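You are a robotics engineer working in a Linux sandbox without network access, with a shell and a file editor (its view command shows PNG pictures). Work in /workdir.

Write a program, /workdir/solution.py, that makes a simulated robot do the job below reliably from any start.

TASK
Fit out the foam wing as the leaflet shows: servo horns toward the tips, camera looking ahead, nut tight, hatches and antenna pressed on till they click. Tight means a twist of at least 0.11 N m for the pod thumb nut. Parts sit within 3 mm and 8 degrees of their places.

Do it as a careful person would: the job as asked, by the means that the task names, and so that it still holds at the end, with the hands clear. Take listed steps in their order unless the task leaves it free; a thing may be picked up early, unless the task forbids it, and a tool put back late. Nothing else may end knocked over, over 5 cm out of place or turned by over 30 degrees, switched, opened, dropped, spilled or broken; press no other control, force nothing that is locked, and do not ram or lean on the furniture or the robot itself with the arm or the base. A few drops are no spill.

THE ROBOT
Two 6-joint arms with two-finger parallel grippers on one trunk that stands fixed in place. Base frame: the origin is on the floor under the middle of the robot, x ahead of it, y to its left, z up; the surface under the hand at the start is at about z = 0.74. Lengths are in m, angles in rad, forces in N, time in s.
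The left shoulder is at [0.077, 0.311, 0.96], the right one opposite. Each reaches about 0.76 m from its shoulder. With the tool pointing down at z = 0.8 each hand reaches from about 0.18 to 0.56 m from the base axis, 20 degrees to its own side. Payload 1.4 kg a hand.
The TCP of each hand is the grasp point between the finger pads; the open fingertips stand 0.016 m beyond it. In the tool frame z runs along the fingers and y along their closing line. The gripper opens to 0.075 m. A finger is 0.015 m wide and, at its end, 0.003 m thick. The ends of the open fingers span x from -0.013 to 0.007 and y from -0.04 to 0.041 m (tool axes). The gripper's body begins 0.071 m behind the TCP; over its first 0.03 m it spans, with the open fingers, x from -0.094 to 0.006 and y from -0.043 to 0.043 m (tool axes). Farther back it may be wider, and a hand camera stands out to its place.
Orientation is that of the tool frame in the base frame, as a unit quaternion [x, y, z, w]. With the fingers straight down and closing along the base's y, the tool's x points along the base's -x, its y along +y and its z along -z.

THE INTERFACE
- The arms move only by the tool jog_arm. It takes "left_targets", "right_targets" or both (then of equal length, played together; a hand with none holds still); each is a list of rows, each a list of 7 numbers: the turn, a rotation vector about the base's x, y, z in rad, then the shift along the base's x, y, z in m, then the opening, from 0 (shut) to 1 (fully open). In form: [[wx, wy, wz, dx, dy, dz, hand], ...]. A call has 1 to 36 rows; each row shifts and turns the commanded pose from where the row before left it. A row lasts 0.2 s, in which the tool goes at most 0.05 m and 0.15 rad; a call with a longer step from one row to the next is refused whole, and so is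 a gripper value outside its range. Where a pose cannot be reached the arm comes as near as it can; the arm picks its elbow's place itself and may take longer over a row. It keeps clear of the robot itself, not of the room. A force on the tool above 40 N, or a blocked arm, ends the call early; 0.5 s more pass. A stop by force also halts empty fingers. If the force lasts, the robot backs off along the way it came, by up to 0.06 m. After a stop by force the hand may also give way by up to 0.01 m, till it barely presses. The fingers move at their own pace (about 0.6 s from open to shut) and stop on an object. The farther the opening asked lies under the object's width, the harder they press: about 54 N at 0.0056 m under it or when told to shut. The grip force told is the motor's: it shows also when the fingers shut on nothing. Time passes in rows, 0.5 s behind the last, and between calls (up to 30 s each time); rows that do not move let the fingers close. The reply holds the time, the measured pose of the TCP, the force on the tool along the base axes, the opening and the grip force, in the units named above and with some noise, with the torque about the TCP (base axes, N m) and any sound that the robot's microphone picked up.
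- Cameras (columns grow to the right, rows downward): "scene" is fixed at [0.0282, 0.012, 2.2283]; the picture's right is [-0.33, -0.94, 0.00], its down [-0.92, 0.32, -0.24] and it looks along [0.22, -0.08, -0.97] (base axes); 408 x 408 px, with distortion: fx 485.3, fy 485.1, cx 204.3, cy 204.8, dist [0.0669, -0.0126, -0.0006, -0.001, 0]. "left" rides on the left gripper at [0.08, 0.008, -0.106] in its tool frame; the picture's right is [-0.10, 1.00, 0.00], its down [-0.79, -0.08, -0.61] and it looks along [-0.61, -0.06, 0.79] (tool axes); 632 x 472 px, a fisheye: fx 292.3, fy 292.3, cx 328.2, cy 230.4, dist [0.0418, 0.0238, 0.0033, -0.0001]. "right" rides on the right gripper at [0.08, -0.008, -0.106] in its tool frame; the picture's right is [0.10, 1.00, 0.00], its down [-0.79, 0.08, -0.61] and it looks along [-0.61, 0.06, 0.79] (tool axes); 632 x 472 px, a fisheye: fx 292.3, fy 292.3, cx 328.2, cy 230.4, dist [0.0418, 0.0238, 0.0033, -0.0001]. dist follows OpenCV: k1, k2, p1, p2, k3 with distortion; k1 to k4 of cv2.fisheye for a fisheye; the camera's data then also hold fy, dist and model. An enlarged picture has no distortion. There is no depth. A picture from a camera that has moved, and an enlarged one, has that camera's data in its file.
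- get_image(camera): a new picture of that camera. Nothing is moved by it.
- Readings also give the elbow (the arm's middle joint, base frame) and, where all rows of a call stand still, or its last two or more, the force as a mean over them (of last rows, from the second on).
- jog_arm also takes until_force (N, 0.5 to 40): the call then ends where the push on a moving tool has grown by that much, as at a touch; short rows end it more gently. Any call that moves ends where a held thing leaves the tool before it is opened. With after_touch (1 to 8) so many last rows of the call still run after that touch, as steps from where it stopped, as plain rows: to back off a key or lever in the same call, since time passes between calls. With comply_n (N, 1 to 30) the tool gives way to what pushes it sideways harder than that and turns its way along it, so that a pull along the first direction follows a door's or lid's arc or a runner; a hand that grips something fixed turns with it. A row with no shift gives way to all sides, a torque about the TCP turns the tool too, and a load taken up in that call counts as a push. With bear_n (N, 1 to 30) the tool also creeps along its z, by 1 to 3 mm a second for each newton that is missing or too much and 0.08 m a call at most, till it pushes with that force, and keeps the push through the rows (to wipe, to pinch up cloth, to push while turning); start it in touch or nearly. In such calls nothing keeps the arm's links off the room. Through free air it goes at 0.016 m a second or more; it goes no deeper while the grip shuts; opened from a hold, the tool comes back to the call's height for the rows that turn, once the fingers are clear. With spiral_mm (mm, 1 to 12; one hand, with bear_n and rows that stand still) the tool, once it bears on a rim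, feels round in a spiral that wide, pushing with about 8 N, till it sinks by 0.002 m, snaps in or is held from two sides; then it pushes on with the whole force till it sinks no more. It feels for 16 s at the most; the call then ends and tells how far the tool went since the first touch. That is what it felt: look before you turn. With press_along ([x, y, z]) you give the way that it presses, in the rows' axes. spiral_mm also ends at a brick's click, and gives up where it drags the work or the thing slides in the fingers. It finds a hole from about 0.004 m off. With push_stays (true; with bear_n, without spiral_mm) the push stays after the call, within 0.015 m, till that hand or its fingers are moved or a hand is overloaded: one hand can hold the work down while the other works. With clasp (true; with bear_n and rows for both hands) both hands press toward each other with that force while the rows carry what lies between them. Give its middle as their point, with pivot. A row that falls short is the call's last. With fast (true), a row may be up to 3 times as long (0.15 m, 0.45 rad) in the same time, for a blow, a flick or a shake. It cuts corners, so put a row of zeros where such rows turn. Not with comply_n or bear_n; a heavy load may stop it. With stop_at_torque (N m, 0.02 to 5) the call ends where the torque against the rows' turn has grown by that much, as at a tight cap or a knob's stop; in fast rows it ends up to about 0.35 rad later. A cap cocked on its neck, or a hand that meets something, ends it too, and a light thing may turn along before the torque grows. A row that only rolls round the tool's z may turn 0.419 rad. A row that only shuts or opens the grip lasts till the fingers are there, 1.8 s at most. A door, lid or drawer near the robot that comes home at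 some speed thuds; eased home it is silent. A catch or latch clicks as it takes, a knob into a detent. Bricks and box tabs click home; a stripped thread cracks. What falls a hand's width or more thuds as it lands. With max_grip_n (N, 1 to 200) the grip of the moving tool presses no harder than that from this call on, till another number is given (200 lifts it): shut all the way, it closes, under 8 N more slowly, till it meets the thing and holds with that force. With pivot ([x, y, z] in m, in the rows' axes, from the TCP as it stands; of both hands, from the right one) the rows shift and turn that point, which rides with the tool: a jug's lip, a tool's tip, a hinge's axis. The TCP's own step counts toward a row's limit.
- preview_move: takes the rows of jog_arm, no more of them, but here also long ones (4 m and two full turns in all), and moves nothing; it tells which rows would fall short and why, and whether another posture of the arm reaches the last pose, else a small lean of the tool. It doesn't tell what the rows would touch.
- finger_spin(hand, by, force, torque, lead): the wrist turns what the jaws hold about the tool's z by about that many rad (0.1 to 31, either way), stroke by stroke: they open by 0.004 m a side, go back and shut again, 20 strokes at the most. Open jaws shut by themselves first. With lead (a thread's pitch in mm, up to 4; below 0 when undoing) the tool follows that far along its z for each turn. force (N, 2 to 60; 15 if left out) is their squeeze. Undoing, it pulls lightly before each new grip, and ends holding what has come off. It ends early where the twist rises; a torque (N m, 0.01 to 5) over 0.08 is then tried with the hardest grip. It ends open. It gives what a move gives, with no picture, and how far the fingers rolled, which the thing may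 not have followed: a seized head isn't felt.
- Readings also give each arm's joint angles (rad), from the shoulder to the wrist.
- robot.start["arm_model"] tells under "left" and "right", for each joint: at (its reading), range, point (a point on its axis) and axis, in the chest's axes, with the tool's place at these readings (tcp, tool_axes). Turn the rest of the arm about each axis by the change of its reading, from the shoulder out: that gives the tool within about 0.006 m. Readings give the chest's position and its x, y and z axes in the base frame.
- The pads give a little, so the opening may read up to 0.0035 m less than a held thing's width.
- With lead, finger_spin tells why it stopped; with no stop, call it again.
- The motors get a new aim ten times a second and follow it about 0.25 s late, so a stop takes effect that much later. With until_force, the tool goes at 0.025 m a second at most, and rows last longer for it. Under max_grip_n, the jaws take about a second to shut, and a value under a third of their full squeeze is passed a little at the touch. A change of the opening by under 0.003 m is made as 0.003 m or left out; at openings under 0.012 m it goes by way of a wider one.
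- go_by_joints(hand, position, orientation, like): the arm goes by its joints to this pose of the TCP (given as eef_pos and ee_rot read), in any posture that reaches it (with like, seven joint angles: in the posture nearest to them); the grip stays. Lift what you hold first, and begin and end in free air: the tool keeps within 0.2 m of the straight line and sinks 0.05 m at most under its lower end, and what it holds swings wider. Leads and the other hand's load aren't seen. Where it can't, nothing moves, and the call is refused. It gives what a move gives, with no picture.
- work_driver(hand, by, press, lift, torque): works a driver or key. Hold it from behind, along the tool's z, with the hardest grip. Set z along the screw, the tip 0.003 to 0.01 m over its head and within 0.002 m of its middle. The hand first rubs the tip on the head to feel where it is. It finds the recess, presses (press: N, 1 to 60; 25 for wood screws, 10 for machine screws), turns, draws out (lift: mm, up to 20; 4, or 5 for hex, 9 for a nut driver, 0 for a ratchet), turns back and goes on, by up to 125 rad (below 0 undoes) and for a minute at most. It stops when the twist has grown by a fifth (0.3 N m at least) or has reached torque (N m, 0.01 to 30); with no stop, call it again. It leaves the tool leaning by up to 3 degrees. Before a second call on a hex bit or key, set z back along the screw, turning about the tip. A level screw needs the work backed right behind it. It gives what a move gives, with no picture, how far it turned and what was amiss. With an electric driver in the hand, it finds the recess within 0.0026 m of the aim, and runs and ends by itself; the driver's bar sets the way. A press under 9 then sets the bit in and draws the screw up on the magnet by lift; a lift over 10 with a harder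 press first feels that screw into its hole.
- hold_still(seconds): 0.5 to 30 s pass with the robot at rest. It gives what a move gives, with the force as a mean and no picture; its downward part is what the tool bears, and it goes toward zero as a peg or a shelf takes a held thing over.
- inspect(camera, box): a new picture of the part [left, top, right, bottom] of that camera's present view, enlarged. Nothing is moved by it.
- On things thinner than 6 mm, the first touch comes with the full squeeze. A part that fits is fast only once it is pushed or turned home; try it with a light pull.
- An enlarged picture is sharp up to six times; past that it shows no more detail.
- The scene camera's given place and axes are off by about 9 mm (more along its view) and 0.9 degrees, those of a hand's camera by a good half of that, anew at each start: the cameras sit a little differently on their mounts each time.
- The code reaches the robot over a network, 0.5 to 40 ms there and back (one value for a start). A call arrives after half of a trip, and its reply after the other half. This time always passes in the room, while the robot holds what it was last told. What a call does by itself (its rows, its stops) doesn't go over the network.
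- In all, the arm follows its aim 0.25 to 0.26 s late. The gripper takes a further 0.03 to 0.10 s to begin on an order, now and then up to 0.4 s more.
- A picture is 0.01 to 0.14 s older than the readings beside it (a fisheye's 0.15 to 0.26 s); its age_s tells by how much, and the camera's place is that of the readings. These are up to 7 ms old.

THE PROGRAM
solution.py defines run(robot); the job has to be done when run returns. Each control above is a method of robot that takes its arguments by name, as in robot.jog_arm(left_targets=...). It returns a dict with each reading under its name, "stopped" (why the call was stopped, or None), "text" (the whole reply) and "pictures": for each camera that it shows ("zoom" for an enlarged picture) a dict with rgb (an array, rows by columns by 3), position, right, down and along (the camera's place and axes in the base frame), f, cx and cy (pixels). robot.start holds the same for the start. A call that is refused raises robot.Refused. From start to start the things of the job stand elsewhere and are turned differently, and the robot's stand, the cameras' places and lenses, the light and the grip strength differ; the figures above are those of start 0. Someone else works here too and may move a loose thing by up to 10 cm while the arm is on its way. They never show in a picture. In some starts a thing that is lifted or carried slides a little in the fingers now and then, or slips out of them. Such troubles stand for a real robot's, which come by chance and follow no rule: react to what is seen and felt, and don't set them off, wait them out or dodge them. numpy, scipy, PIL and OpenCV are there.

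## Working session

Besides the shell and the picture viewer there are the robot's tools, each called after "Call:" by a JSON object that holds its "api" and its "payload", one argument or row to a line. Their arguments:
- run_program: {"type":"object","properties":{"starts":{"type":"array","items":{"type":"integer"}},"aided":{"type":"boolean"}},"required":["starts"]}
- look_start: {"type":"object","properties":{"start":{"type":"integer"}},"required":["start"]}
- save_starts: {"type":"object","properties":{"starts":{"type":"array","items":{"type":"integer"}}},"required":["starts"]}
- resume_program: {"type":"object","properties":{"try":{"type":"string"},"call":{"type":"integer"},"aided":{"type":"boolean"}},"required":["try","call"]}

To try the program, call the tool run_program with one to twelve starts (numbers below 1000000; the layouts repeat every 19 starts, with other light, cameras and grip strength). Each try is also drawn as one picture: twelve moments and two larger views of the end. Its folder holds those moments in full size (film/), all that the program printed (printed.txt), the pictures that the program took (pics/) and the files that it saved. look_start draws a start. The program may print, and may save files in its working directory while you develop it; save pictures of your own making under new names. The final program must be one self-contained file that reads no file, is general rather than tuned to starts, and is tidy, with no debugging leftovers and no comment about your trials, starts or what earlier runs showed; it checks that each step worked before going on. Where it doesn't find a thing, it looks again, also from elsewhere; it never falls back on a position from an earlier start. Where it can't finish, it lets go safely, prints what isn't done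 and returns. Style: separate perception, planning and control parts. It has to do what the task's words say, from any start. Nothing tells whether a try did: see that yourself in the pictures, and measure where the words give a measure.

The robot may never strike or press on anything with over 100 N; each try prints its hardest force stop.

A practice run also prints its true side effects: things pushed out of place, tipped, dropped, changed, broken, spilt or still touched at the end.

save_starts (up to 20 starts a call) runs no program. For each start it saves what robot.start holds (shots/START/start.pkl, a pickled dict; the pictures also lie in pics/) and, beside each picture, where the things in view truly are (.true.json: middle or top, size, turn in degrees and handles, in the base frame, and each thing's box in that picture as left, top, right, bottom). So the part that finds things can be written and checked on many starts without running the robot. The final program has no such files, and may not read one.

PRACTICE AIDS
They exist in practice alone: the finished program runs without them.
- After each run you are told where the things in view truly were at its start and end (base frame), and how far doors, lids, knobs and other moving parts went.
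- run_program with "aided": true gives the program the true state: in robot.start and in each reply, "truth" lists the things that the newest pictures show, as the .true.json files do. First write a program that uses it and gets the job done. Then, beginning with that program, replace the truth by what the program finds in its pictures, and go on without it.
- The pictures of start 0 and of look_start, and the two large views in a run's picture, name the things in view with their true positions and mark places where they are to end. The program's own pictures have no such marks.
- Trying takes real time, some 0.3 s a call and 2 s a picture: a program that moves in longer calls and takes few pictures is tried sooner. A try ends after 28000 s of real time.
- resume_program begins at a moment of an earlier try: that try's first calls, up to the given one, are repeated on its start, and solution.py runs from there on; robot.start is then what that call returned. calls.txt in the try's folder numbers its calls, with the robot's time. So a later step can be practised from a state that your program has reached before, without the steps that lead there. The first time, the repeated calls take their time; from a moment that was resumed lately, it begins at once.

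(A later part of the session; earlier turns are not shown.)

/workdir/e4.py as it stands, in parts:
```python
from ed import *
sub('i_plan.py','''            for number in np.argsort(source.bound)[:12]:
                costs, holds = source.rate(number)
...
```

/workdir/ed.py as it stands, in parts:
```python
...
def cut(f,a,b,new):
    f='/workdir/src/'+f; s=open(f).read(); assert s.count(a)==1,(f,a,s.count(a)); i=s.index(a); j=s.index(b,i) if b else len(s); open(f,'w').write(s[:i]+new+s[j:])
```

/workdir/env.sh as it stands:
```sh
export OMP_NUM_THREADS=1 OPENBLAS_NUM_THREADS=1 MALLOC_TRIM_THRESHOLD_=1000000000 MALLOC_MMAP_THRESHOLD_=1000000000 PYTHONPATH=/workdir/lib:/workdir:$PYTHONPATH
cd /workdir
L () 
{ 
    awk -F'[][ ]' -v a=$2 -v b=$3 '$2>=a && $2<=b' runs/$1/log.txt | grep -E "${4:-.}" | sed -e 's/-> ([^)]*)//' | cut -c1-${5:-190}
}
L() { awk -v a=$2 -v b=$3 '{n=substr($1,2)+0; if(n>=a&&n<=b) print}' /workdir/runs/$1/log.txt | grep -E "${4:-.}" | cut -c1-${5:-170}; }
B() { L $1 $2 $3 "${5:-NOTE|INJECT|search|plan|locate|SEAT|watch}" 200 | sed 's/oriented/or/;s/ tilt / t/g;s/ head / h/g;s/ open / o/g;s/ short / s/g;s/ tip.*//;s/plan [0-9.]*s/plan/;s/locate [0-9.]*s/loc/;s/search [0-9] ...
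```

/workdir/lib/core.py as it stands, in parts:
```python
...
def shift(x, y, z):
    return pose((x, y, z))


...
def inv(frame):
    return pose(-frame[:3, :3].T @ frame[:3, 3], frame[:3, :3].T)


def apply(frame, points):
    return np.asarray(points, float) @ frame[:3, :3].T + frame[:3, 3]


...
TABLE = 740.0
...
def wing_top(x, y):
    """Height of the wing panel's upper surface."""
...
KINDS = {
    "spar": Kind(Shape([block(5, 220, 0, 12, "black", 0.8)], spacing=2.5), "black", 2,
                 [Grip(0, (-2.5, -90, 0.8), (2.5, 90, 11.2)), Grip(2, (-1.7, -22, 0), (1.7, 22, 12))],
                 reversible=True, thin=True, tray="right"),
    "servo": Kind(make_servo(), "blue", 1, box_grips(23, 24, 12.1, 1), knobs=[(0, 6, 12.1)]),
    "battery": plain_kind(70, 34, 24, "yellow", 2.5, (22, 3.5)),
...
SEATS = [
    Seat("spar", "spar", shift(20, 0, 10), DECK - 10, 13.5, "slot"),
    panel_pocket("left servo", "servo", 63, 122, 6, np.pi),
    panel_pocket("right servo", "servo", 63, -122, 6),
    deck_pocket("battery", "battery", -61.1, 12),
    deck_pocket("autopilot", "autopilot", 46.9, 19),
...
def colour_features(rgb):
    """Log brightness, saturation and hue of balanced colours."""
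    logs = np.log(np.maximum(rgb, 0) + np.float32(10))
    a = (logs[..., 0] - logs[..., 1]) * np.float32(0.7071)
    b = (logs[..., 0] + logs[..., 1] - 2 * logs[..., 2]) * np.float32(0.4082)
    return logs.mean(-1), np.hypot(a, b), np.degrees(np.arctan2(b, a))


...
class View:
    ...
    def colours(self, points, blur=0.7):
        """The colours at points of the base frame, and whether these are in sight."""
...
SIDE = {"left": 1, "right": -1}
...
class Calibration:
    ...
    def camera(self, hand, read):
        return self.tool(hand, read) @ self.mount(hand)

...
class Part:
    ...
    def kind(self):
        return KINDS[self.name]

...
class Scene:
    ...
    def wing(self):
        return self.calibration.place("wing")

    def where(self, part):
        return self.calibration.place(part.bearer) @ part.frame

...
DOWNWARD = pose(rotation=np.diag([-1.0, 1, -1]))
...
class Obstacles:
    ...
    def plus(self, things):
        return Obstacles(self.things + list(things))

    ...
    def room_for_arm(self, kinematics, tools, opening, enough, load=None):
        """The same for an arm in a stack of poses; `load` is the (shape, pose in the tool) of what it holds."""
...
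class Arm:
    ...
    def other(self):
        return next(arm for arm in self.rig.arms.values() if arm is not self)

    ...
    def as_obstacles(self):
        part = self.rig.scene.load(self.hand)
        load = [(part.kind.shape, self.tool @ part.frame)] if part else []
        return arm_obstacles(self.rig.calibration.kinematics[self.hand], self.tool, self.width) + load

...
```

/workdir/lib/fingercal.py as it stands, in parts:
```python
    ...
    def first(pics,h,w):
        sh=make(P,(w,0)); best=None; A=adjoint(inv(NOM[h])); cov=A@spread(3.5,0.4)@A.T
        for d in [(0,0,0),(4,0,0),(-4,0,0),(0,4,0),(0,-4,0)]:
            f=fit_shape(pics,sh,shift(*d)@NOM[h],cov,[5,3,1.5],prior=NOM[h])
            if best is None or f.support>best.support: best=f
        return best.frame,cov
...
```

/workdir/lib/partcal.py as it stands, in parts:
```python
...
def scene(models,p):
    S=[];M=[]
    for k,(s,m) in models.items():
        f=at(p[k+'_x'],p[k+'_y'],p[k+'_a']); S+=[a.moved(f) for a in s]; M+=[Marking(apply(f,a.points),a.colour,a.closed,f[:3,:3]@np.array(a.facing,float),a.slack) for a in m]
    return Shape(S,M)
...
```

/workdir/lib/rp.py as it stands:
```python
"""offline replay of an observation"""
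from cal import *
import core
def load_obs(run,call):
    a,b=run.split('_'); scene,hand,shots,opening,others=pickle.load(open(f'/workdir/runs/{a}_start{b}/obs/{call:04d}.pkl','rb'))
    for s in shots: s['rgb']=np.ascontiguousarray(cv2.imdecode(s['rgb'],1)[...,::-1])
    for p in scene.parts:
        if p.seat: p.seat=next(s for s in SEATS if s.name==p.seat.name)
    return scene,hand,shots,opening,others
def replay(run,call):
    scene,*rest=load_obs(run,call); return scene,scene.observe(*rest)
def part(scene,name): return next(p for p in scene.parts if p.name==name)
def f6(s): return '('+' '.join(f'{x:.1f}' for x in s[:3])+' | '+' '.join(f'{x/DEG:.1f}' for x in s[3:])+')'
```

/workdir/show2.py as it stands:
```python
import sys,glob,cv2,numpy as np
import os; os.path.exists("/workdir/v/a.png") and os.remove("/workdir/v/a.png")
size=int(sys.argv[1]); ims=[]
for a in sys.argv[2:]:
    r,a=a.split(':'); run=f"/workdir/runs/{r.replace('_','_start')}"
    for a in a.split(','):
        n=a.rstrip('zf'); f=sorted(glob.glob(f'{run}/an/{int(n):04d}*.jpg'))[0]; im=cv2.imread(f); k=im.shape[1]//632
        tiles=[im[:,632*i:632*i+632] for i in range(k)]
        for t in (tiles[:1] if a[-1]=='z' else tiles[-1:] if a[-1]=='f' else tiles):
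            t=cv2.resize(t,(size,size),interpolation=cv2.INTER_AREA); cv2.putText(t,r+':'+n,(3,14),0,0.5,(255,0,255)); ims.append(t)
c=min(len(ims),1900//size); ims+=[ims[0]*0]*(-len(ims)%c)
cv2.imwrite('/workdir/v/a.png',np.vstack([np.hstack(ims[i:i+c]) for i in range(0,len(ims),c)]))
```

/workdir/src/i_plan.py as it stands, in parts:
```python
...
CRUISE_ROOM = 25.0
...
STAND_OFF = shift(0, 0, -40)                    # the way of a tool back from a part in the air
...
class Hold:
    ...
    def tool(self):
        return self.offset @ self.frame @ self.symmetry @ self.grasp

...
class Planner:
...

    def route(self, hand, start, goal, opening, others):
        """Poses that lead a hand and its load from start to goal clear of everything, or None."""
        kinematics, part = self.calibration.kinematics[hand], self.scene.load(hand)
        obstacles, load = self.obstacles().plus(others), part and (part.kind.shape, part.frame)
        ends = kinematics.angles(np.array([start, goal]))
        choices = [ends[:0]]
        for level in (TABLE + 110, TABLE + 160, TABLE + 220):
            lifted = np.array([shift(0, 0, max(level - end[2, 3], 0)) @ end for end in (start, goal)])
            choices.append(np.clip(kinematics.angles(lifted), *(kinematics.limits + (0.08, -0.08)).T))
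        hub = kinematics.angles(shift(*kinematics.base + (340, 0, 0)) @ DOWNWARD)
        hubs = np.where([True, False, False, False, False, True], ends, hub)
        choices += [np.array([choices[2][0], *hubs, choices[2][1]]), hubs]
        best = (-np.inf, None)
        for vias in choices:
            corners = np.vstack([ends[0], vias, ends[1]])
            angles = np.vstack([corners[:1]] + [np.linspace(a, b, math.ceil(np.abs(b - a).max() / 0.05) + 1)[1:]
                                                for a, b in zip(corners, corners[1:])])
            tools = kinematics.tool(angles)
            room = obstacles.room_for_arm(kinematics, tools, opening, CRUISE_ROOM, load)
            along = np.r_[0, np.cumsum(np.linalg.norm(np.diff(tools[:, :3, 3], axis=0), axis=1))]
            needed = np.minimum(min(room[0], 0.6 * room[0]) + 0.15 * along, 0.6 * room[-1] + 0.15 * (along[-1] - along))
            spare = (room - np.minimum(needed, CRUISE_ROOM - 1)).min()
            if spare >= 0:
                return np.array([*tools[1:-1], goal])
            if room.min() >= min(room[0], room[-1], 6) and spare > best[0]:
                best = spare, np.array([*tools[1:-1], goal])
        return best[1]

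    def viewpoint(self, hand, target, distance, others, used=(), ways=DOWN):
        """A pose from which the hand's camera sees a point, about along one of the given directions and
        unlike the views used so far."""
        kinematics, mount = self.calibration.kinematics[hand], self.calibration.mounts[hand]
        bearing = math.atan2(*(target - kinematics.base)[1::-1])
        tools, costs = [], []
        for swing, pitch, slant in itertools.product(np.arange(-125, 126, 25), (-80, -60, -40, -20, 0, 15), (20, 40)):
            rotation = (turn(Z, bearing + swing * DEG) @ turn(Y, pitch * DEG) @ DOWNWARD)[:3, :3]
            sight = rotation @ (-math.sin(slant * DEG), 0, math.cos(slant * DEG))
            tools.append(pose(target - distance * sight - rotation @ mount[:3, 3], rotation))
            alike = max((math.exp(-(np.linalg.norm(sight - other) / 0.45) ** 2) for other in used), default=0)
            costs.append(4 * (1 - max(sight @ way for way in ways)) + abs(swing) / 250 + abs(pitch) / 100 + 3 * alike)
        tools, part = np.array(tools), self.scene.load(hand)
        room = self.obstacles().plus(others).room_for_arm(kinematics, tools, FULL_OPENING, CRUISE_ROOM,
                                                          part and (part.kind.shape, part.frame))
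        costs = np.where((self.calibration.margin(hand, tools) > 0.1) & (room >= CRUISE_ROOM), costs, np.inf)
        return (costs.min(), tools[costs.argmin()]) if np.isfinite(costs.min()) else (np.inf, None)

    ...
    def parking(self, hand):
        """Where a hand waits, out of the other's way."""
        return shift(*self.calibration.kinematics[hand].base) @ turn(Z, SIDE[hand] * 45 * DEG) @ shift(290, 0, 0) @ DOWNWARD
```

```bash
cd /workdir; source env.sh; sed -n 1,200p lib/devrun.py | cut -c1-200
```

```text
"""development wrapper: logging, annotated pictures, checkpoints"""
import core, re, os, traceback, glob, resource
from cal import *
from core import Rig, Arm, Job
T0=time.time(); ST=dict(calls=0,t=0,n=0,rig=None,verbose=True)
def log(*a):
    with open('log.txt','a') as f: print(f"[{ST['calls']} {ST['t']:.0f}s]",*a,file=f)
def guarded(fn):
    def run(robot):
        try: fn(robot)
        except Exception: log(traceback.format_exc()); print('CRASH',traceback.format_exc()[-300:])
    return run
def f6(s): return '('+' '.join(f'{x:.1f}' for x in s[:3])+' | '+' '.join(f'{x/DEG:.1f}' for x in s[3:])+')'
def f3(s): return '('+' '.join(f'{x:.1f}' for x in s)+')'
def wrap_method(cls,name):
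    def deco(fn):
        orig=getattr(cls,name); setattr(cls,name,lambda self,*a,**k:fn(orig,self,*a,**k))
    return deco
@wrap_method(Rig,'call')
def _(orig,rig,control,**k):
    if time.time()-T0>ST.get('cap',3600): raise SystemError('time cap')
    ST['calls']+=1; r=orig(rig,control,**k)
    if 't' in r: ST['t']=r['t']
    if 'truth' in r: ST['truth']=r['truth']
    if control not in('get_image','inspect'):
        h=k.get('hand') or ('left' if 'left_targets' in k else 'right'); a=rig.arms[h]; rows=np.array(k.get(h+'_targets',[[0]*7]))
        extra=[l for l in r['text'].split('\n') if not l.startswith(('left_','right_','t:','chest','truth')) and 'joints allow' not in l]
        log(h[0].upper(),control[:6] if control!='jog_arm' else f'{len(rows)}r',f3(rows[:,3:6].sum(0)*1000),'->',f3(a.tool[:3,3]),'F',f3(a.force),f'w{a.width:.1f}','Tz %.2f'%r[h+'_wrist_torque'][2] if
    return r
def snapshot(view,scene,tag='',extra=[]):
    items=[(WING,scene.wing)]*('wing' in scene.calibration.known)+[(TRAY,f) for _,f in scene.trays()]+scene.lying()+extra
    items=[(s,inv(view.camera)@f) for s,f in items]; p=scene.load(view.hand); ims=[]
    for pic in view.pictures:
        im=draw(pic,items,1,view.blockers)
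        own=[(b[0],b[1]) for b in view.blockers]
        im=draw(pic,own[:1],1,view.blockers[1:],im=im); im=draw(pic,own[1:],1,view.blockers[:1],im=im)
        ims.append(np.pad(im,((0,632-im.shape[0]),(0,632-im.shape[1]),(0,0))) if im.shape[0]<632 else im[:632,:632])
    os.makedirs('an',exist_ok=True); cv2.imwrite(f"an/{ST['calls']:04d}{tag}.jpg",np.hstack(ims)[...,::-1],[cv2.IMWRITE_JPEG_QUALITY,88])
@wrap_method(Scene,'observe')
def _(orig,scene,hand,shots,opening,others):
    p=scene.load(hand); before=p and p.frame; C=scene.calibration; read=camera_pose(shots[-1])@inv(scene.nominal_mounts[hand]); rel0=inv(scene.wing)@C.tool(hand,read)
    os.makedirs('obs',exist_ok=True); pickle.dump((scene,hand,[{k:v for k,v in s.items() if k!='rgb'}|{'rgb':cv2.imencode('.jpg',s['rgb'][...,::-1],[1,97])[1]} for s in shots],opening,others),open(f"o
    v=orig(scene,hand,shots,opening,others); rel1=inv(scene.wing)@C.tool(hand,read); ST['view']=v
    log('look',hand[0].upper(),'wing' if scene.wing_seen else 'NO WING',f6(np.r_[rel1[:3,3]-rel0[:3,3],rotvec(rel1@inv(rel0))]),*(['load %.2f'%p.score,f6(as_step(p.frame@inv(before))),rel(hand),true_r
    snapshot(v,scene); return v
@wrap_method(Scene,'locate')
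def _(orig,scene,view,part,*a,**k):
    b=scene.where(part); t=time.time(); ok=orig(scene,view,part,*a,**k); log('locate %.1fs'%(time.time()-t),part.name,ok,'%.2f'%part.score,f6(as_step(inv(b)@scene.where(part))),'up %.2f'%scene.where(p
    snapshot(view,scene); return ok
_lc=core.lettering_contrast
def lc(view,kind,frame):
    c=_lc(view,kind,frame)
    if c is not None: log('lettering',kind.colour,'up %.1f'%frame[2,2],'%.3f'%c)
    return c
core.lettering_contrast=lc
@wrap_method(Scene,'check_seat')
def _(orig,scene,view,part):
    r=orig(scene,view,part); log('SEAT',part.seat.name,r,'out %.1f'%standing_out(part,part.kind.shape.corners).max(),'%.2f'%part.score,f6(misfit(part.kind,part.seat,part.frame)),true_rel(part.name,par
@wrap_method(Scene,'watch_load')
def _(orig,scene,view,part,tool,*a):
    b=part.frame; r=orig(scene,view,part,tool,*a); log('watch',r is not None,f6(as_step(inv(PADS)@part.frame@inv(b)@PADS)),*(['all',f6(as_step(inv(tool@b)@r))] if a and r is not None else [])); snapsh
@wrap_method(Scene,'search')
def _(orig,scene,view,parts,*a,**k):
    t=time.time(); orig(scene,view,parts,*a,**k); log('search %.0fs'%(time.time()-t),' '.join(f"{p.name[:5]}:{p.score:.2f}"+('*' if p.bearer and p.frame[2,2]<0.95 else '') for p in parts)); snapshot(v
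def tl(h): return '%s tilt %.0f head %.0f open %.0f short %.1f'%(h.hand,np.arccos(min(-h.tool[2,2],1))/DEG,heading(h.tool@inv(DOWNWARD))/DEG,h.opening,h.short)
@wrap_method(Planner,'plan')
def _(orig,pl,part,seat,*a,**k):
    t=time.time(); c=orig(pl,part,seat,*a,**k)
    log('plan %.1fs'%(time.time()-t),seat.name,c.seat.name if c.seat else 'table','%.1f'%c.cost,*([tl(c.take),'>',tl(c.leave) if c.leave else 'HANDOVER','tip',f3(apply(c.take.grasp,(0,0,TIP))),'w',c.t
Job.note=lambda job,e:log("NOTE",e,*([] if isinstance(e,Trouble) else ["Error",traceback.format_exc()]))
def rel(h):
    job=ST.get('job'); p=job and job.scene.load(h)
    if not p or not ST.get('seat'): return ''
    m=min((job.misfit(job.arms[h],p,s) for s in SEATS if s.kind==p.name),key=lambda m:np.linalg.norm(m[:3]))
    return 'rel '+f6(m) if np.linalg.norm(m[:2])<30 else ''
def checkpoint(job,tag):
    rig=job.rig; robot,rig.robot=rig.robot,None; reply=rig.reply; rig.reply={k:v for k,v in reply.items() if k!='pictures'}
    os.makedirs('cp',exist_ok=True); pickle.dump(job,open(f"cp/{ST['calls']:04d}_{tag.replace(' ','_')}.pkl",'wb')); rig.robot=robot
    log('=====',tag,'real %.0fs cpu %.0fs mem %d'%(time.time()-T0,time.process_time(),resource.getrusage(0).ru_maxrss/1024))
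@wrap_method(Job,'fit')
def _(orig,job,seat,*a,**k):
    checkpoint(job,seat.name); ST['seat']=seat; ST['job']=job; return orig(job,seat,*a,**k)
def resume(robot,path):
    job=pickle.load(open(path,'rb')); job.rig.robot=robot; ST['calls']=int(os.path.basename(path)[:4])
    if 'left_eef_pos' in robot.start: job.rig.reply=robot.start
    for p in job.scene.parts:
        if p.seat: p.seat=seat(p.seat.name)
    job.done=[seat(s.name) for s in job.done]; ST['job']=job
    return job
def seat(name): return next(s for s in SEATS if s.name==name)
def true_rel(kind,near=None):
    T=ST.get('truth')
    if not T: return ''
    w=next((t for t in T if t['name']=='foam wing'),None) or ST.get('wing_truth')
    if not w: return 'no wing'
    ST['wing_truth']=w; W=shift(w['centre'][0]*1000,w['centre'][1]*1000,740)@turn(Z,(w['yaw']+90)*DEG)
    c=[t for t in T if NAMES.get(t['name'])==kind]
    if not c: return 'not in truth'
    t=min(c,key=lambda t:np.linalg.norm(apply(inv(W),np.array(t['centre'])*1000)-(near if near is not None else 0)))
    return 'TRUE %s yaw %.0f tilt %.0f z %s'%(f3(apply(inv(W),np.array(t['centre'])*1000)+(2,0,0)),wrap(t['yaw']-w['yaw'],360),t['tilt'],[round(z*1000-740) for z in t['foot_top_z']])
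@wrap_method(Job,'hover')
def _(orig,job,arm,part,seat):
    r=orig(job,arm,part,seat)
    if seat.fit in('thread','clips','post','slot'): checkpoint(job,'over '+seat.name)
    return r
@wrap_method(Job,'run_down')
def _(orig,job,arm,part,height,*a):
    checkpoint(job,'nut %.1f'%height)
    r=orig(job,arm,part,height,*a); log('run_down',r); return r
@wrap_method(Arm,'travel')
def _(orig,arm,goal):
    part=arm.rig.scene.load(arm.hand); drops=ST.get('drop',[])
    if part and part.name in drops and gap(arm.tool,goal)[0]>120 and (route:=arm.route(goal)) is not None:
        drops.remove(part.name); steps=arm.steps_through(route,arm.ROW_SHIFT,arm.ROW_TURN); rng=ST['rng']
        k=int(rng.integers(min(2,len(steps)-1),max(min(9,len(steps)),1)))
        rows=[[*map(float,s[3:]),*(float(v)/1000 for v in s[:3]),0 if i<k else min((arm.width+14)/75,1)] for i,s in enumerate(steps[:k+2])]
        arm.rig.call('jog_arm',**{arm.hand+'_targets':rows}); log('INJECT',part.name,k,len(steps),'wing',f3(apply(inv(arm.rig.scene.wing),arm.tool[:3,3])))
        arm.set_opening(0)
    return orig(arm,goal)
```

```bash
cd /workdir; source env.sh; sed -n 1,92p src/h_arm.py
```

```text
# ======================================================================================
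# Planning: what an arm can reach and what it would touch
# ======================================================================================

DOWNWARD = pose(rotation=np.diag([-1.0, 1, -1]))


class Kinematics:
    """An arm with a turning base, three pitch joints in one plane, a side tilt and a roll.
    The methods also take stacks of poses or of joint angles."""

    def __init__(self, model, chest):
        moving = [0, 1, 3, 4, 5, 6]
        points = (np.array(model["point"])[moving] + chest) * 1000
        axes, at = np.array(model["axis"])[moving], np.array(model["at"])[moving]
        tcp = (np.array(model["tcp"]) + chest) * 1000
        self.base = np.r_[points[0, :2], points[1, 2]]
        self.shoulder = np.linalg.norm(points[1] - self.base)
        upper, fore = points[2] - points[1], points[3] - points[2]
        self.upper, self.fore = np.linalg.norm(upper), np.linalg.norm(fore)
        self.wrist = np.linalg.norm(np.cross(points[4] - points[3], axes[4]))
        centre = points[5] + (points[4] - points[5]) @ axes[5] * axes[5]
        self.centre = np.array(model["tool_axes"]) @ (centre - tcp)      # where tilt and roll axes meet
        self.elbow_offset = at[2] - np.arccos(unit(upper) @ unit(fore))
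        self.limits = np.array(model["range"])[moving]
        self.limits[0], self.limits[2, 0] = (-2.4, 2.4), self.elbow_offset + 0.2

    def angles(self, tool):
        """The joint angles for a pose.  Where that is too far away, the elbow is straight."""
        centre = tool[..., :3, 3] + tool[..., :3, :3] @ self.centre - self.base
        yaw = np.arctan2(centre[..., 1], centre[..., 0])
        out, side = level_axes(yaw)
        pitch = np.arctan2(dot(tool[..., :3, 2], out), tool[..., 2, 2]) % (2 * np.pi)
        radial = dot(centre, out) - self.shoulder - self.wrist * np.sin(pitch)
        height = centre[..., 2] - self.wrist * np.cos(pitch)
        cosine = (radial ** 2 + height ** 2 - self.upper ** 2 - self.fore ** 2) / (2 * self.upper * self.fore)
        bend = np.arccos(np.clip(cosine, -1, 1))
        lift = np.arctan2(radial, height) - np.arctan2(self.fore * np.sin(bend), self.upper + self.fore * np.cos(bend))
        elbow, tilt_axis = bend + self.elbow_offset, leaning(out, pitch + np.pi / 2)
        return np.stack([yaw, lift, elbow, pitch - lift - elbow, np.arccos(np.clip(dot(tool[..., :3, 2], side), -1, 1)),
                         -np.arctan2(dot(tool[..., :3, 1], tilt_axis), dot(tool[..., :3, 0], tilt_axis))], -1)

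    def margin(self, angles):
        """How far the joints are from their limits; a straight elbow is shunned most, as it moves in jerks."""
        return np.minimum((angles - self.limits[:, 0]) * (1, 1, 0.55, 1, 1, 1), self.limits[:, 1] - angles).min(-1)

    def joints(self, angles):
        """A point on each joint's axis, and the axes."""
        yaw, lift, bend, wrist, tilt, _ = np.moveaxis(angles, -1, 0)
        out, side = level_axes(yaw)
        pitch = lift + bend + wrist
        shoulder = self.base + self.shoulder * out
        elbow = shoulder + self.upper * leaning(out, lift)
        wrist = elbow + self.fore * leaning(out, lift + bend - self.elbow_offset)
        centre = wrist + self.wrist * leaning(out, pitch)
        roll_axis = np.sin(tilt)[..., None] * leaning(out, pitch) + np.cos(tilt)[..., None] * side
        return (np.stack([self.base + 0 * out, shoulder, elbow, wrist, centre, centre], -2),
                np.stack([Z + 0 * out, side, side, side, leaning(out, pitch + np.pi / 2), roll_axis], -2))

    def tool(self, angles):
        points, axes = self.joints(angles)
        z, roll = axes[..., 5, :], angles[..., 5:]
        x = np.cos(roll) * axes[..., 4, :] + np.sin(roll) * np.cross(z, axes[..., 4, :])
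        result = np.zeros(angles.shape[:-1] + (4, 4)) + np.eye(4)
        result[..., :3, :3] = np.stack([x, np.cross(z, x), z], -1)
        result[..., :3, 3] = points[..., 5, :] - result[..., :3, :3] @ self.centre
        return result

    def screws(self, tool):
        """One column for each joint: the small step in the base frame that a turn of it makes."""
        points, axes = self.joints(self.angles(tool))
        return np.vstack([np.cross(points, axes).T, axes.T])

    def links(self, tool):
        """Centres of spheres of LINK_RADIUS that cover the forearm and the wrist."""
        points, _ = self.joints(self.angles(tool))
        return np.array([[1, 0, 0], [0.75, 0.25, 0], [0.5, 0.5, 0], [0.25, 0.75, 0], [0, 1, 0], [0, 0, 1]]) @ points[..., 2:5, :]


def level_axes(yaw):
    cosine, sine = np.cos(yaw), np.sin(yaw)
    return np.stack([cosine, sine, 0 * yaw], -1), np.stack([-sine, cosine, 0 * yaw], -1)


def leaning(out, angle):
    """The direction that leans from upright toward `out` by an angle."""
    return np.sin(angle)[..., None] * out + np.cos(angle)[..., None] * Z


LINK_RADIUS = 48.0
```

```bash
cd /workdir; source env.sh; cp -r src src_034; cat > e5.py <<'EOF'
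from ed import *
cut('i_plan.py','''    def route(self, hand, start, goal, opening, others):''','''    def viewpoint(self''','''    def detours(self, hand, start, goal):
        """Lists of joint angles that lead from one pose to another, the most direct first."""
        kinematics = self.calibration.kinematics[hand]

        def angles(tools):
            return np.clip(kinematics.angles(np.array(tools)), *(kinematics.limits + (0.08, -0.08)).T)

        ends = kinematics.angles(np.array([start, goal]))
        lifted = [angles([shift(0, 0, max(TABLE + level - end[2, 3], 0)) @ end for end in (start, goal)]) for level in (110, 160, 220)]
        hubs = np.where([True, False, False, False, False, True], ends, kinematics.angles(shift(*kinematics.base + (340, 0, 0)) @ DOWNWARD))
        choices = [[], *lifted, [lifted[1][0], *hubs, lifted[1][1]], hubs]
        for step in ((0, 90, 0), (0, 0, 70), (-60, 60, 40), (70, 60, 0), (0, 180, 50)):
            aside = angles([shift(step[0], SIDE[hand] * step[1], step[2]) @ end @ STAND_OFF for end in (start, goal)])
            choices += [aside[:1], aside[1:], aside]
        return [np.array([ends[0], *vias, ends[1]]) for vias in choices]

    def route(self, hand, start, goal, opening, others):
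        """Poses that lead a hand and its load from start to goal clear of everything, or None."""
        kinematics, part = self.calibration.kinematics[hand], self.scene.load(hand)
        obstacles, load = self.obstacles().plus(others), part and (part.kind.shape, part.frame)
        best = (-np.inf, None)
        for number, corners in enumerate(self.detours(hand, start, goal)):
            if number > 5 and best[0] > -8:
                break
            angles = np.vstack([corners[:1]] + [np.linspace(a, b, math.ceil(np.abs(b - a).max() / 0.05) + 1)[1:]
                                                for a, b in zip(corners, corners[1:])])
            tools = kinematics.tool(angles)
            room = obstacles.room_for_arm(kinematics, tools, opening, CRUISE_ROOM, load)
            along = np.r_[0, np.cumsum(np.linalg.norm(np.diff(tools[:, :3, 3], axis=0), axis=1))]
            needed = np.minimum(min(room[0], 0.6 * room[0]) + 0.15 * along, 0.6 * room[-1] + 0.15 * (along[-1] - along))
            spare = (room - np.minimum(needed, CRUISE_ROOM - 1)).min()
            if spare >= 0:
                return np.array([*tools[1:-1], goal])
            if room.min() >= min(room[0], room[-1], 6) and spare > best[0]:
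                best = spare, np.array([*tools[1:-1], goal])
        return best[1]

''')
EOF
python3 e5.py; python3 build.py; grep -n "STAND_OFF =\|CRUISE_ROOM =" src/*.py; cat > t33.py <<'EOF'
from rp import *
job=pickle.load(open('runs/034_start122/cp/0076_end.pkl','rb'))
for h,a in job.arms.items():
    print(h,a.tool.round(2)[:3],job.scene.load(h))
a=job.arms['right']; pl=job.planner; k=pl.calibration.kinematics['right']; goal=pl.parking('right')
obst=pl.obstacles().plus(a.other.as_obstacles())
for c in pl.detours('right',a.tool,goal):
    ang=np.vstack([c[:1]]+[np.linspace(p,q,math.ceil(np.abs(q-p).max()/0.05)+1)[1:] for p,q in zip(c,c[1:])])
    room=obst.room_for_arm(k,k.tool(ang),max(a.width,a.opening),CRUISE_ROOM); print(len(c),len(ang),room[0].round(1),room.min().round(1),room.argmin())
t=time.time(); r=a.route(goal); print(None if r is None else len(r),time.time()-t)
EOF
python3 t33.py | cut -c1-150
```

```text
src/i_plan.py:8:CRUISE_ROOM = 25.0
src/i_plan.py:15:STAND_OFF = shift(0, 0, -40)                    # the way of a tool back from a part in the air
left [[ -0.52   0.85  -0.11 399.68]
 [  0.56   0.23  -0.8   -3.23]
 [ -0.65  -0.48  -0.6  956.04]] Part(name='spar', bearer='left', frame=array([[-0.  ,  0.97, -0.26, 27.19],
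       [ 1.  ,  0.  ,  0.  , -0.  ],
       [ 0.  , -0.26, -0.97, 16.35],
       [ 0.  ,  0.  ,  0.  ,  1.  ]]), score=0.75, seat=None, lost_at=array([393.23, -65.13, 852.82]), taken_from=array([[  -0.  ,    0.57,    0.82,  
       [  -0.  ,    0.82,   -0.57, -123.45],
       [  -1.  ,   -0.  ,   -0.  ,  755.24],
       [   0.  ,    0.  ,    0.  ,    1.  ]]), gripped=array([[-0.  ,  0.97, -0.26, 27.19],
       [ 1.  ,  0.  ,  0.  , -0.  ],
       [ 0.  , -0.26, -0.97, 16.35],
       [ 0.  ,  0.  ,  0.  ,  1.  ]]), blank=[], oriented=True, obscure=False, clicked=False, in_doubt=False, missed=0, askew=False)
right [[  0.54  -0.23   0.81 345.21]
 [ -0.72  -0.62   0.31 -10.89]
 [  0.43  -0.75  -0.5  965.03]] None
2 40 25.0 5.7 4
4 40 25.0 5.7 4
4 40 25.0 5.7 4
4 40 25.0 5.7 4
6 77 25.0 -4.8 39
4 77 25.0 -4.8 39
3 49 25.0 11.6 11
3 55 25.0 -3.7 10
4 64 25.0 11.6 11
3 52 25.0 25.0 0
3 51 25.0 -2.5 5
4 63 25.0 25.0 0
3 57 25.0 -15.4 12
3 54 25.0 -2.0 4
4 71 25.0 -15.4 12
3 44 25.0 15.9 8
3 55 25.0 -6.3 13
4 60 25.0 9.8 9
3 60 25.0 8.7 20
3 68 25.0 -19.1 12
4 87 25.0 8.7 20
51 0.17736196517944336
```

```bash
cd /workdir; source env.sh; cat t32.py; ls runs/034_start125/an | tr '\n' ' ' | cut -c1-400; python3 show2.py 500 034_125:121f,121z,124f,124z,127f,127z
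```

```text
from rp import *
import glob
for f in sorted(glob.glob('runs/034_start125/obs/01[0-3]*'))[:8]:
    c=int(f[-8:-4]); sc,v=replay('034_125',c); print(c,v.hand,apply(inv(sc.wing),v.camera[:3,3]).round(),sc.raised_ends(v,SEATS[0]))
0004.jpg 0008.jpg 0012.jpg 0016.jpg 0020.jpg 0024.jpg 0027.jpg 0038.jpg 0040.jpg 0051.jpg 0055.jpg 0065.jpg 0069.jpg 0073.jpg 0076.jpg 0079.jpg 0082.jpg 0090.jpg 0093.jpg 0097.jpg 0121.jpg 0124.jpg 0127.jpg 0130.jpg 0133.jpg 0136.jpg 0140.jpg 0144.jpg 0147.jpg 0150.jpg 0159.jpg 0162.jpg 0174.jpg 0178.jpg 0190.jpg 0200.jpg 0208.jpg 0217.jpg 0228.jpg 0239.jpg 0243.jpg 0253.jpg 0257.jpg 0261.jpg 0264
```

View /workdir/v/a.png

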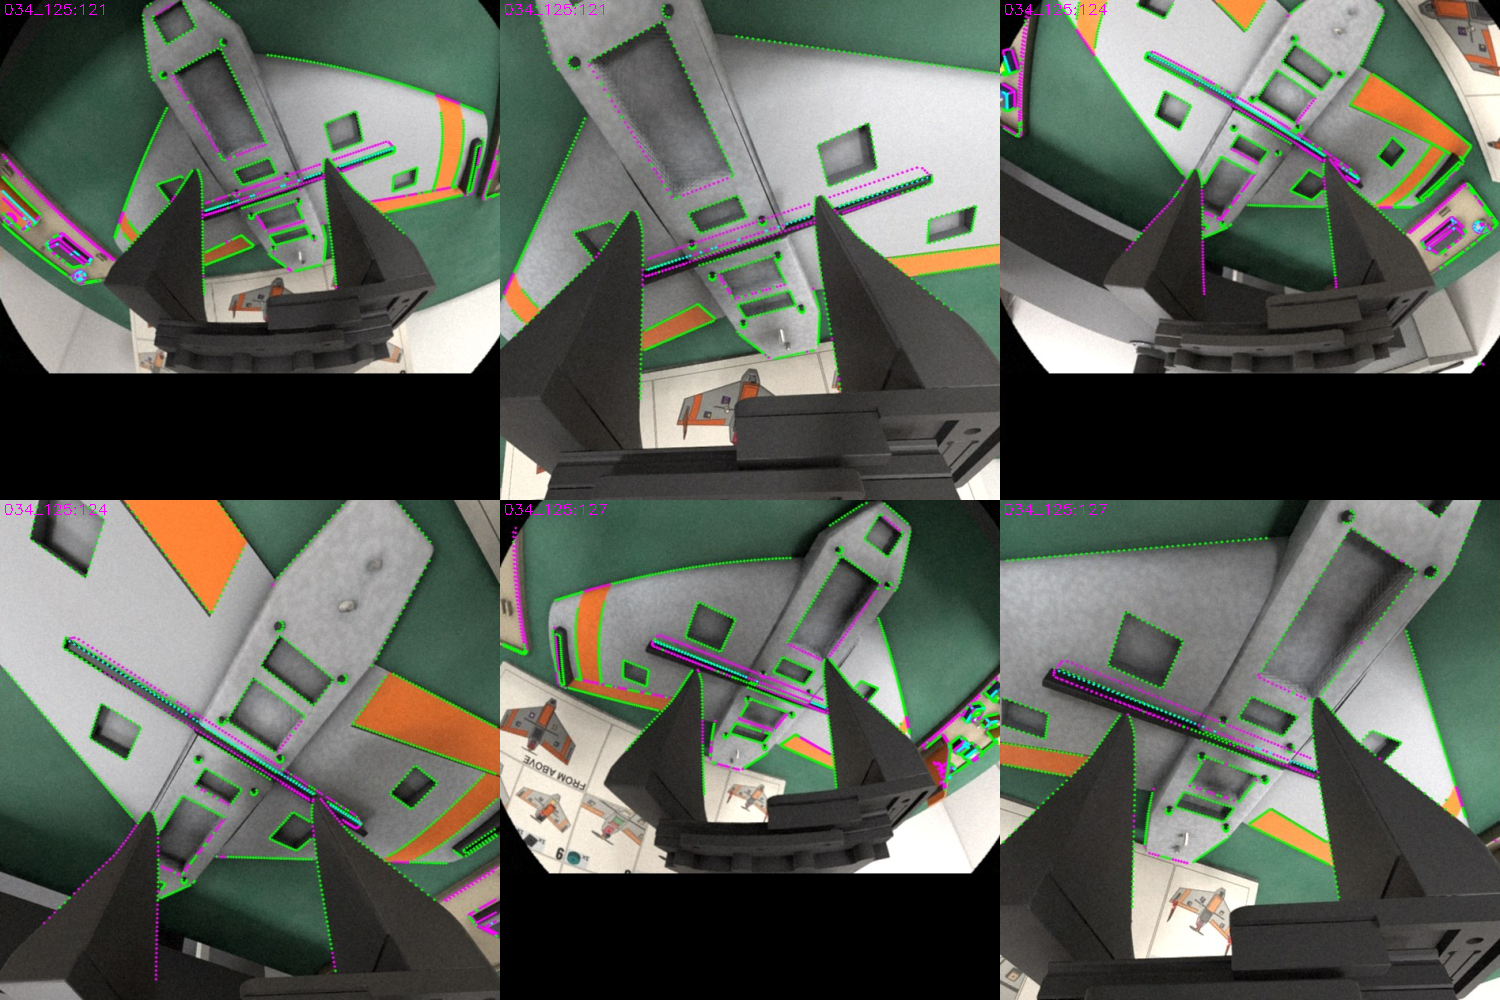

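```bash
cd /workdir; source env.sh; cat > t34.py <<'EOF'
from rp import *
import glob,sys
print(KINDS['spar'].shape.low,KINDS['spar'].shape.high,SEATS[0].frame[:3,3],SEATS[0].rim,wing_top(np.array([SEATS[0].frame[0,3]]*3),np.array([0,66,104.])))
seat=SEATS[0]
for run in sys.argv[1:]:
    fs=sorted(glob.glob('runs/%s_start%s/obs/*'%tuple(run.split('_'))))[:34]; out=[]
    for f in fs:
        c=int(f[-8:-4]); sc=pickle.load(open(f,'rb'))[0]
        if 'wing' not in sc.calibration.known or sc.load('left') or sc.load('right'): continue
        sc,v=replay(run,c)
        if not sc.wing_seen: continue
        res=[]
        for side in (1,-1):
            y=side*np.arange(50,100,2.0); x=seat.frame[0,3]+0*y; P=apply(sc.wing,np.stack([x,y,wing_top(x,y)],-1))
            Q=np.stack([P+sc.wing[:3,0]*d for d in (-1,0,1,-9,9)]); col,shown=v.colours(Q); b=colour_features(col)[0]; ok=shown.all(0)
            s=apply(inv(sc.wing),v.camera[:3,3])-np.array([x[0],y.mean(),22])
            if ok.mean()>0.5 and np.linalg.norm(s)<330 and abs(s[0]/s[2])>0.35: res.append('%.1f:%.2f'%(s[0]/s[2],np.median(b[:3,ok].mean(0)-b[3:,ok].max(0))))
        if res: out.append(f"{c}{'S' if part(sc,'spar').seat else 'e'} "+' '.join(res))
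    print(run,' | '.join(out))
EOF
python3 t34.py 034_125 034_121 034_123 034_124 034_120 033_100 033_101 033_102
```

```text
[  -2.5 -110.     0. ] [  2.5 110.   12. ] [20.  0. 10.] 17.0 [21.4  21.66 20.91]
034_125 24e -0.6:-1.02 | 55e -0.9:-0.94 | 76e -1.1:-0.89 | 79e -0.4:-0.94 | 121S -0.8:-1.15 | 127S -0.7:-1.42 | 130S -0.8:-1.15
034_121 12e -0.7:-1.01 | 27e -0.4:-0.86 | 41e -0.7:-0.77 | 47e -0.4:-0.88 | 53e -0.4:-0.89 | 119S -0.9:-1.10 -0.9:-1.25 | 122S -2.3:-0.55 | 130S -1.9:-0.67 | 143S 0.6:-1.00 0.6:-1.20
034_123 19e -0.7:-0.89 | 32e -0.5:-0.94 | 63S -0.9:-1.16 -0.9:-1.62 | 66S -0.5:-1.11 -0.5:-1.31 | 74S -0.9:-1.08 -0.9:-1.27 | 77S -1.3:-0.94 | 87S 0.7:-1.18
034_124 49e 0.8:-1.58 | 110e -0.9:-0.88 | 113e -0.7:-0.93 | 116e -0.9:-0.87 | 147S -0.9:-1.21 -0.9:-1.58 | 150S -0.5:-1.13 -0.5:-1.31 | 158S -0.9:-1.07 -0.9:-1.23 | 172S 0.7:-0.89
034_120 54e 0.5:-1.31 | 92S -0.8:-0.85 -0.8:-0.90 | 95S -0.8:-0.83 -0.8:-0.77
033_100 46e -0.4:-1.04 | 50e -0.9:-0.72 | 74e -1.3:-0.55 | 114e -0.7:-0.89 -0.7:-0.84
033_101 23e -1.2:-0.90 | 164e -0.5:-0.96 -0.5:-0.98
033_102 12e -0.7:-0.92 | 16e -0.5:-1.05 | 27e -0.4:-0.92 | 48e 0.5:-1.45 | 58e 0.6:-1.55 | 74e 0.7:-1.59 | 80e 0.9:-1.53 | 94e 1.6:-1.43 | 108e 1.7:-1.43 | 125e 1.6:-1.41
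```

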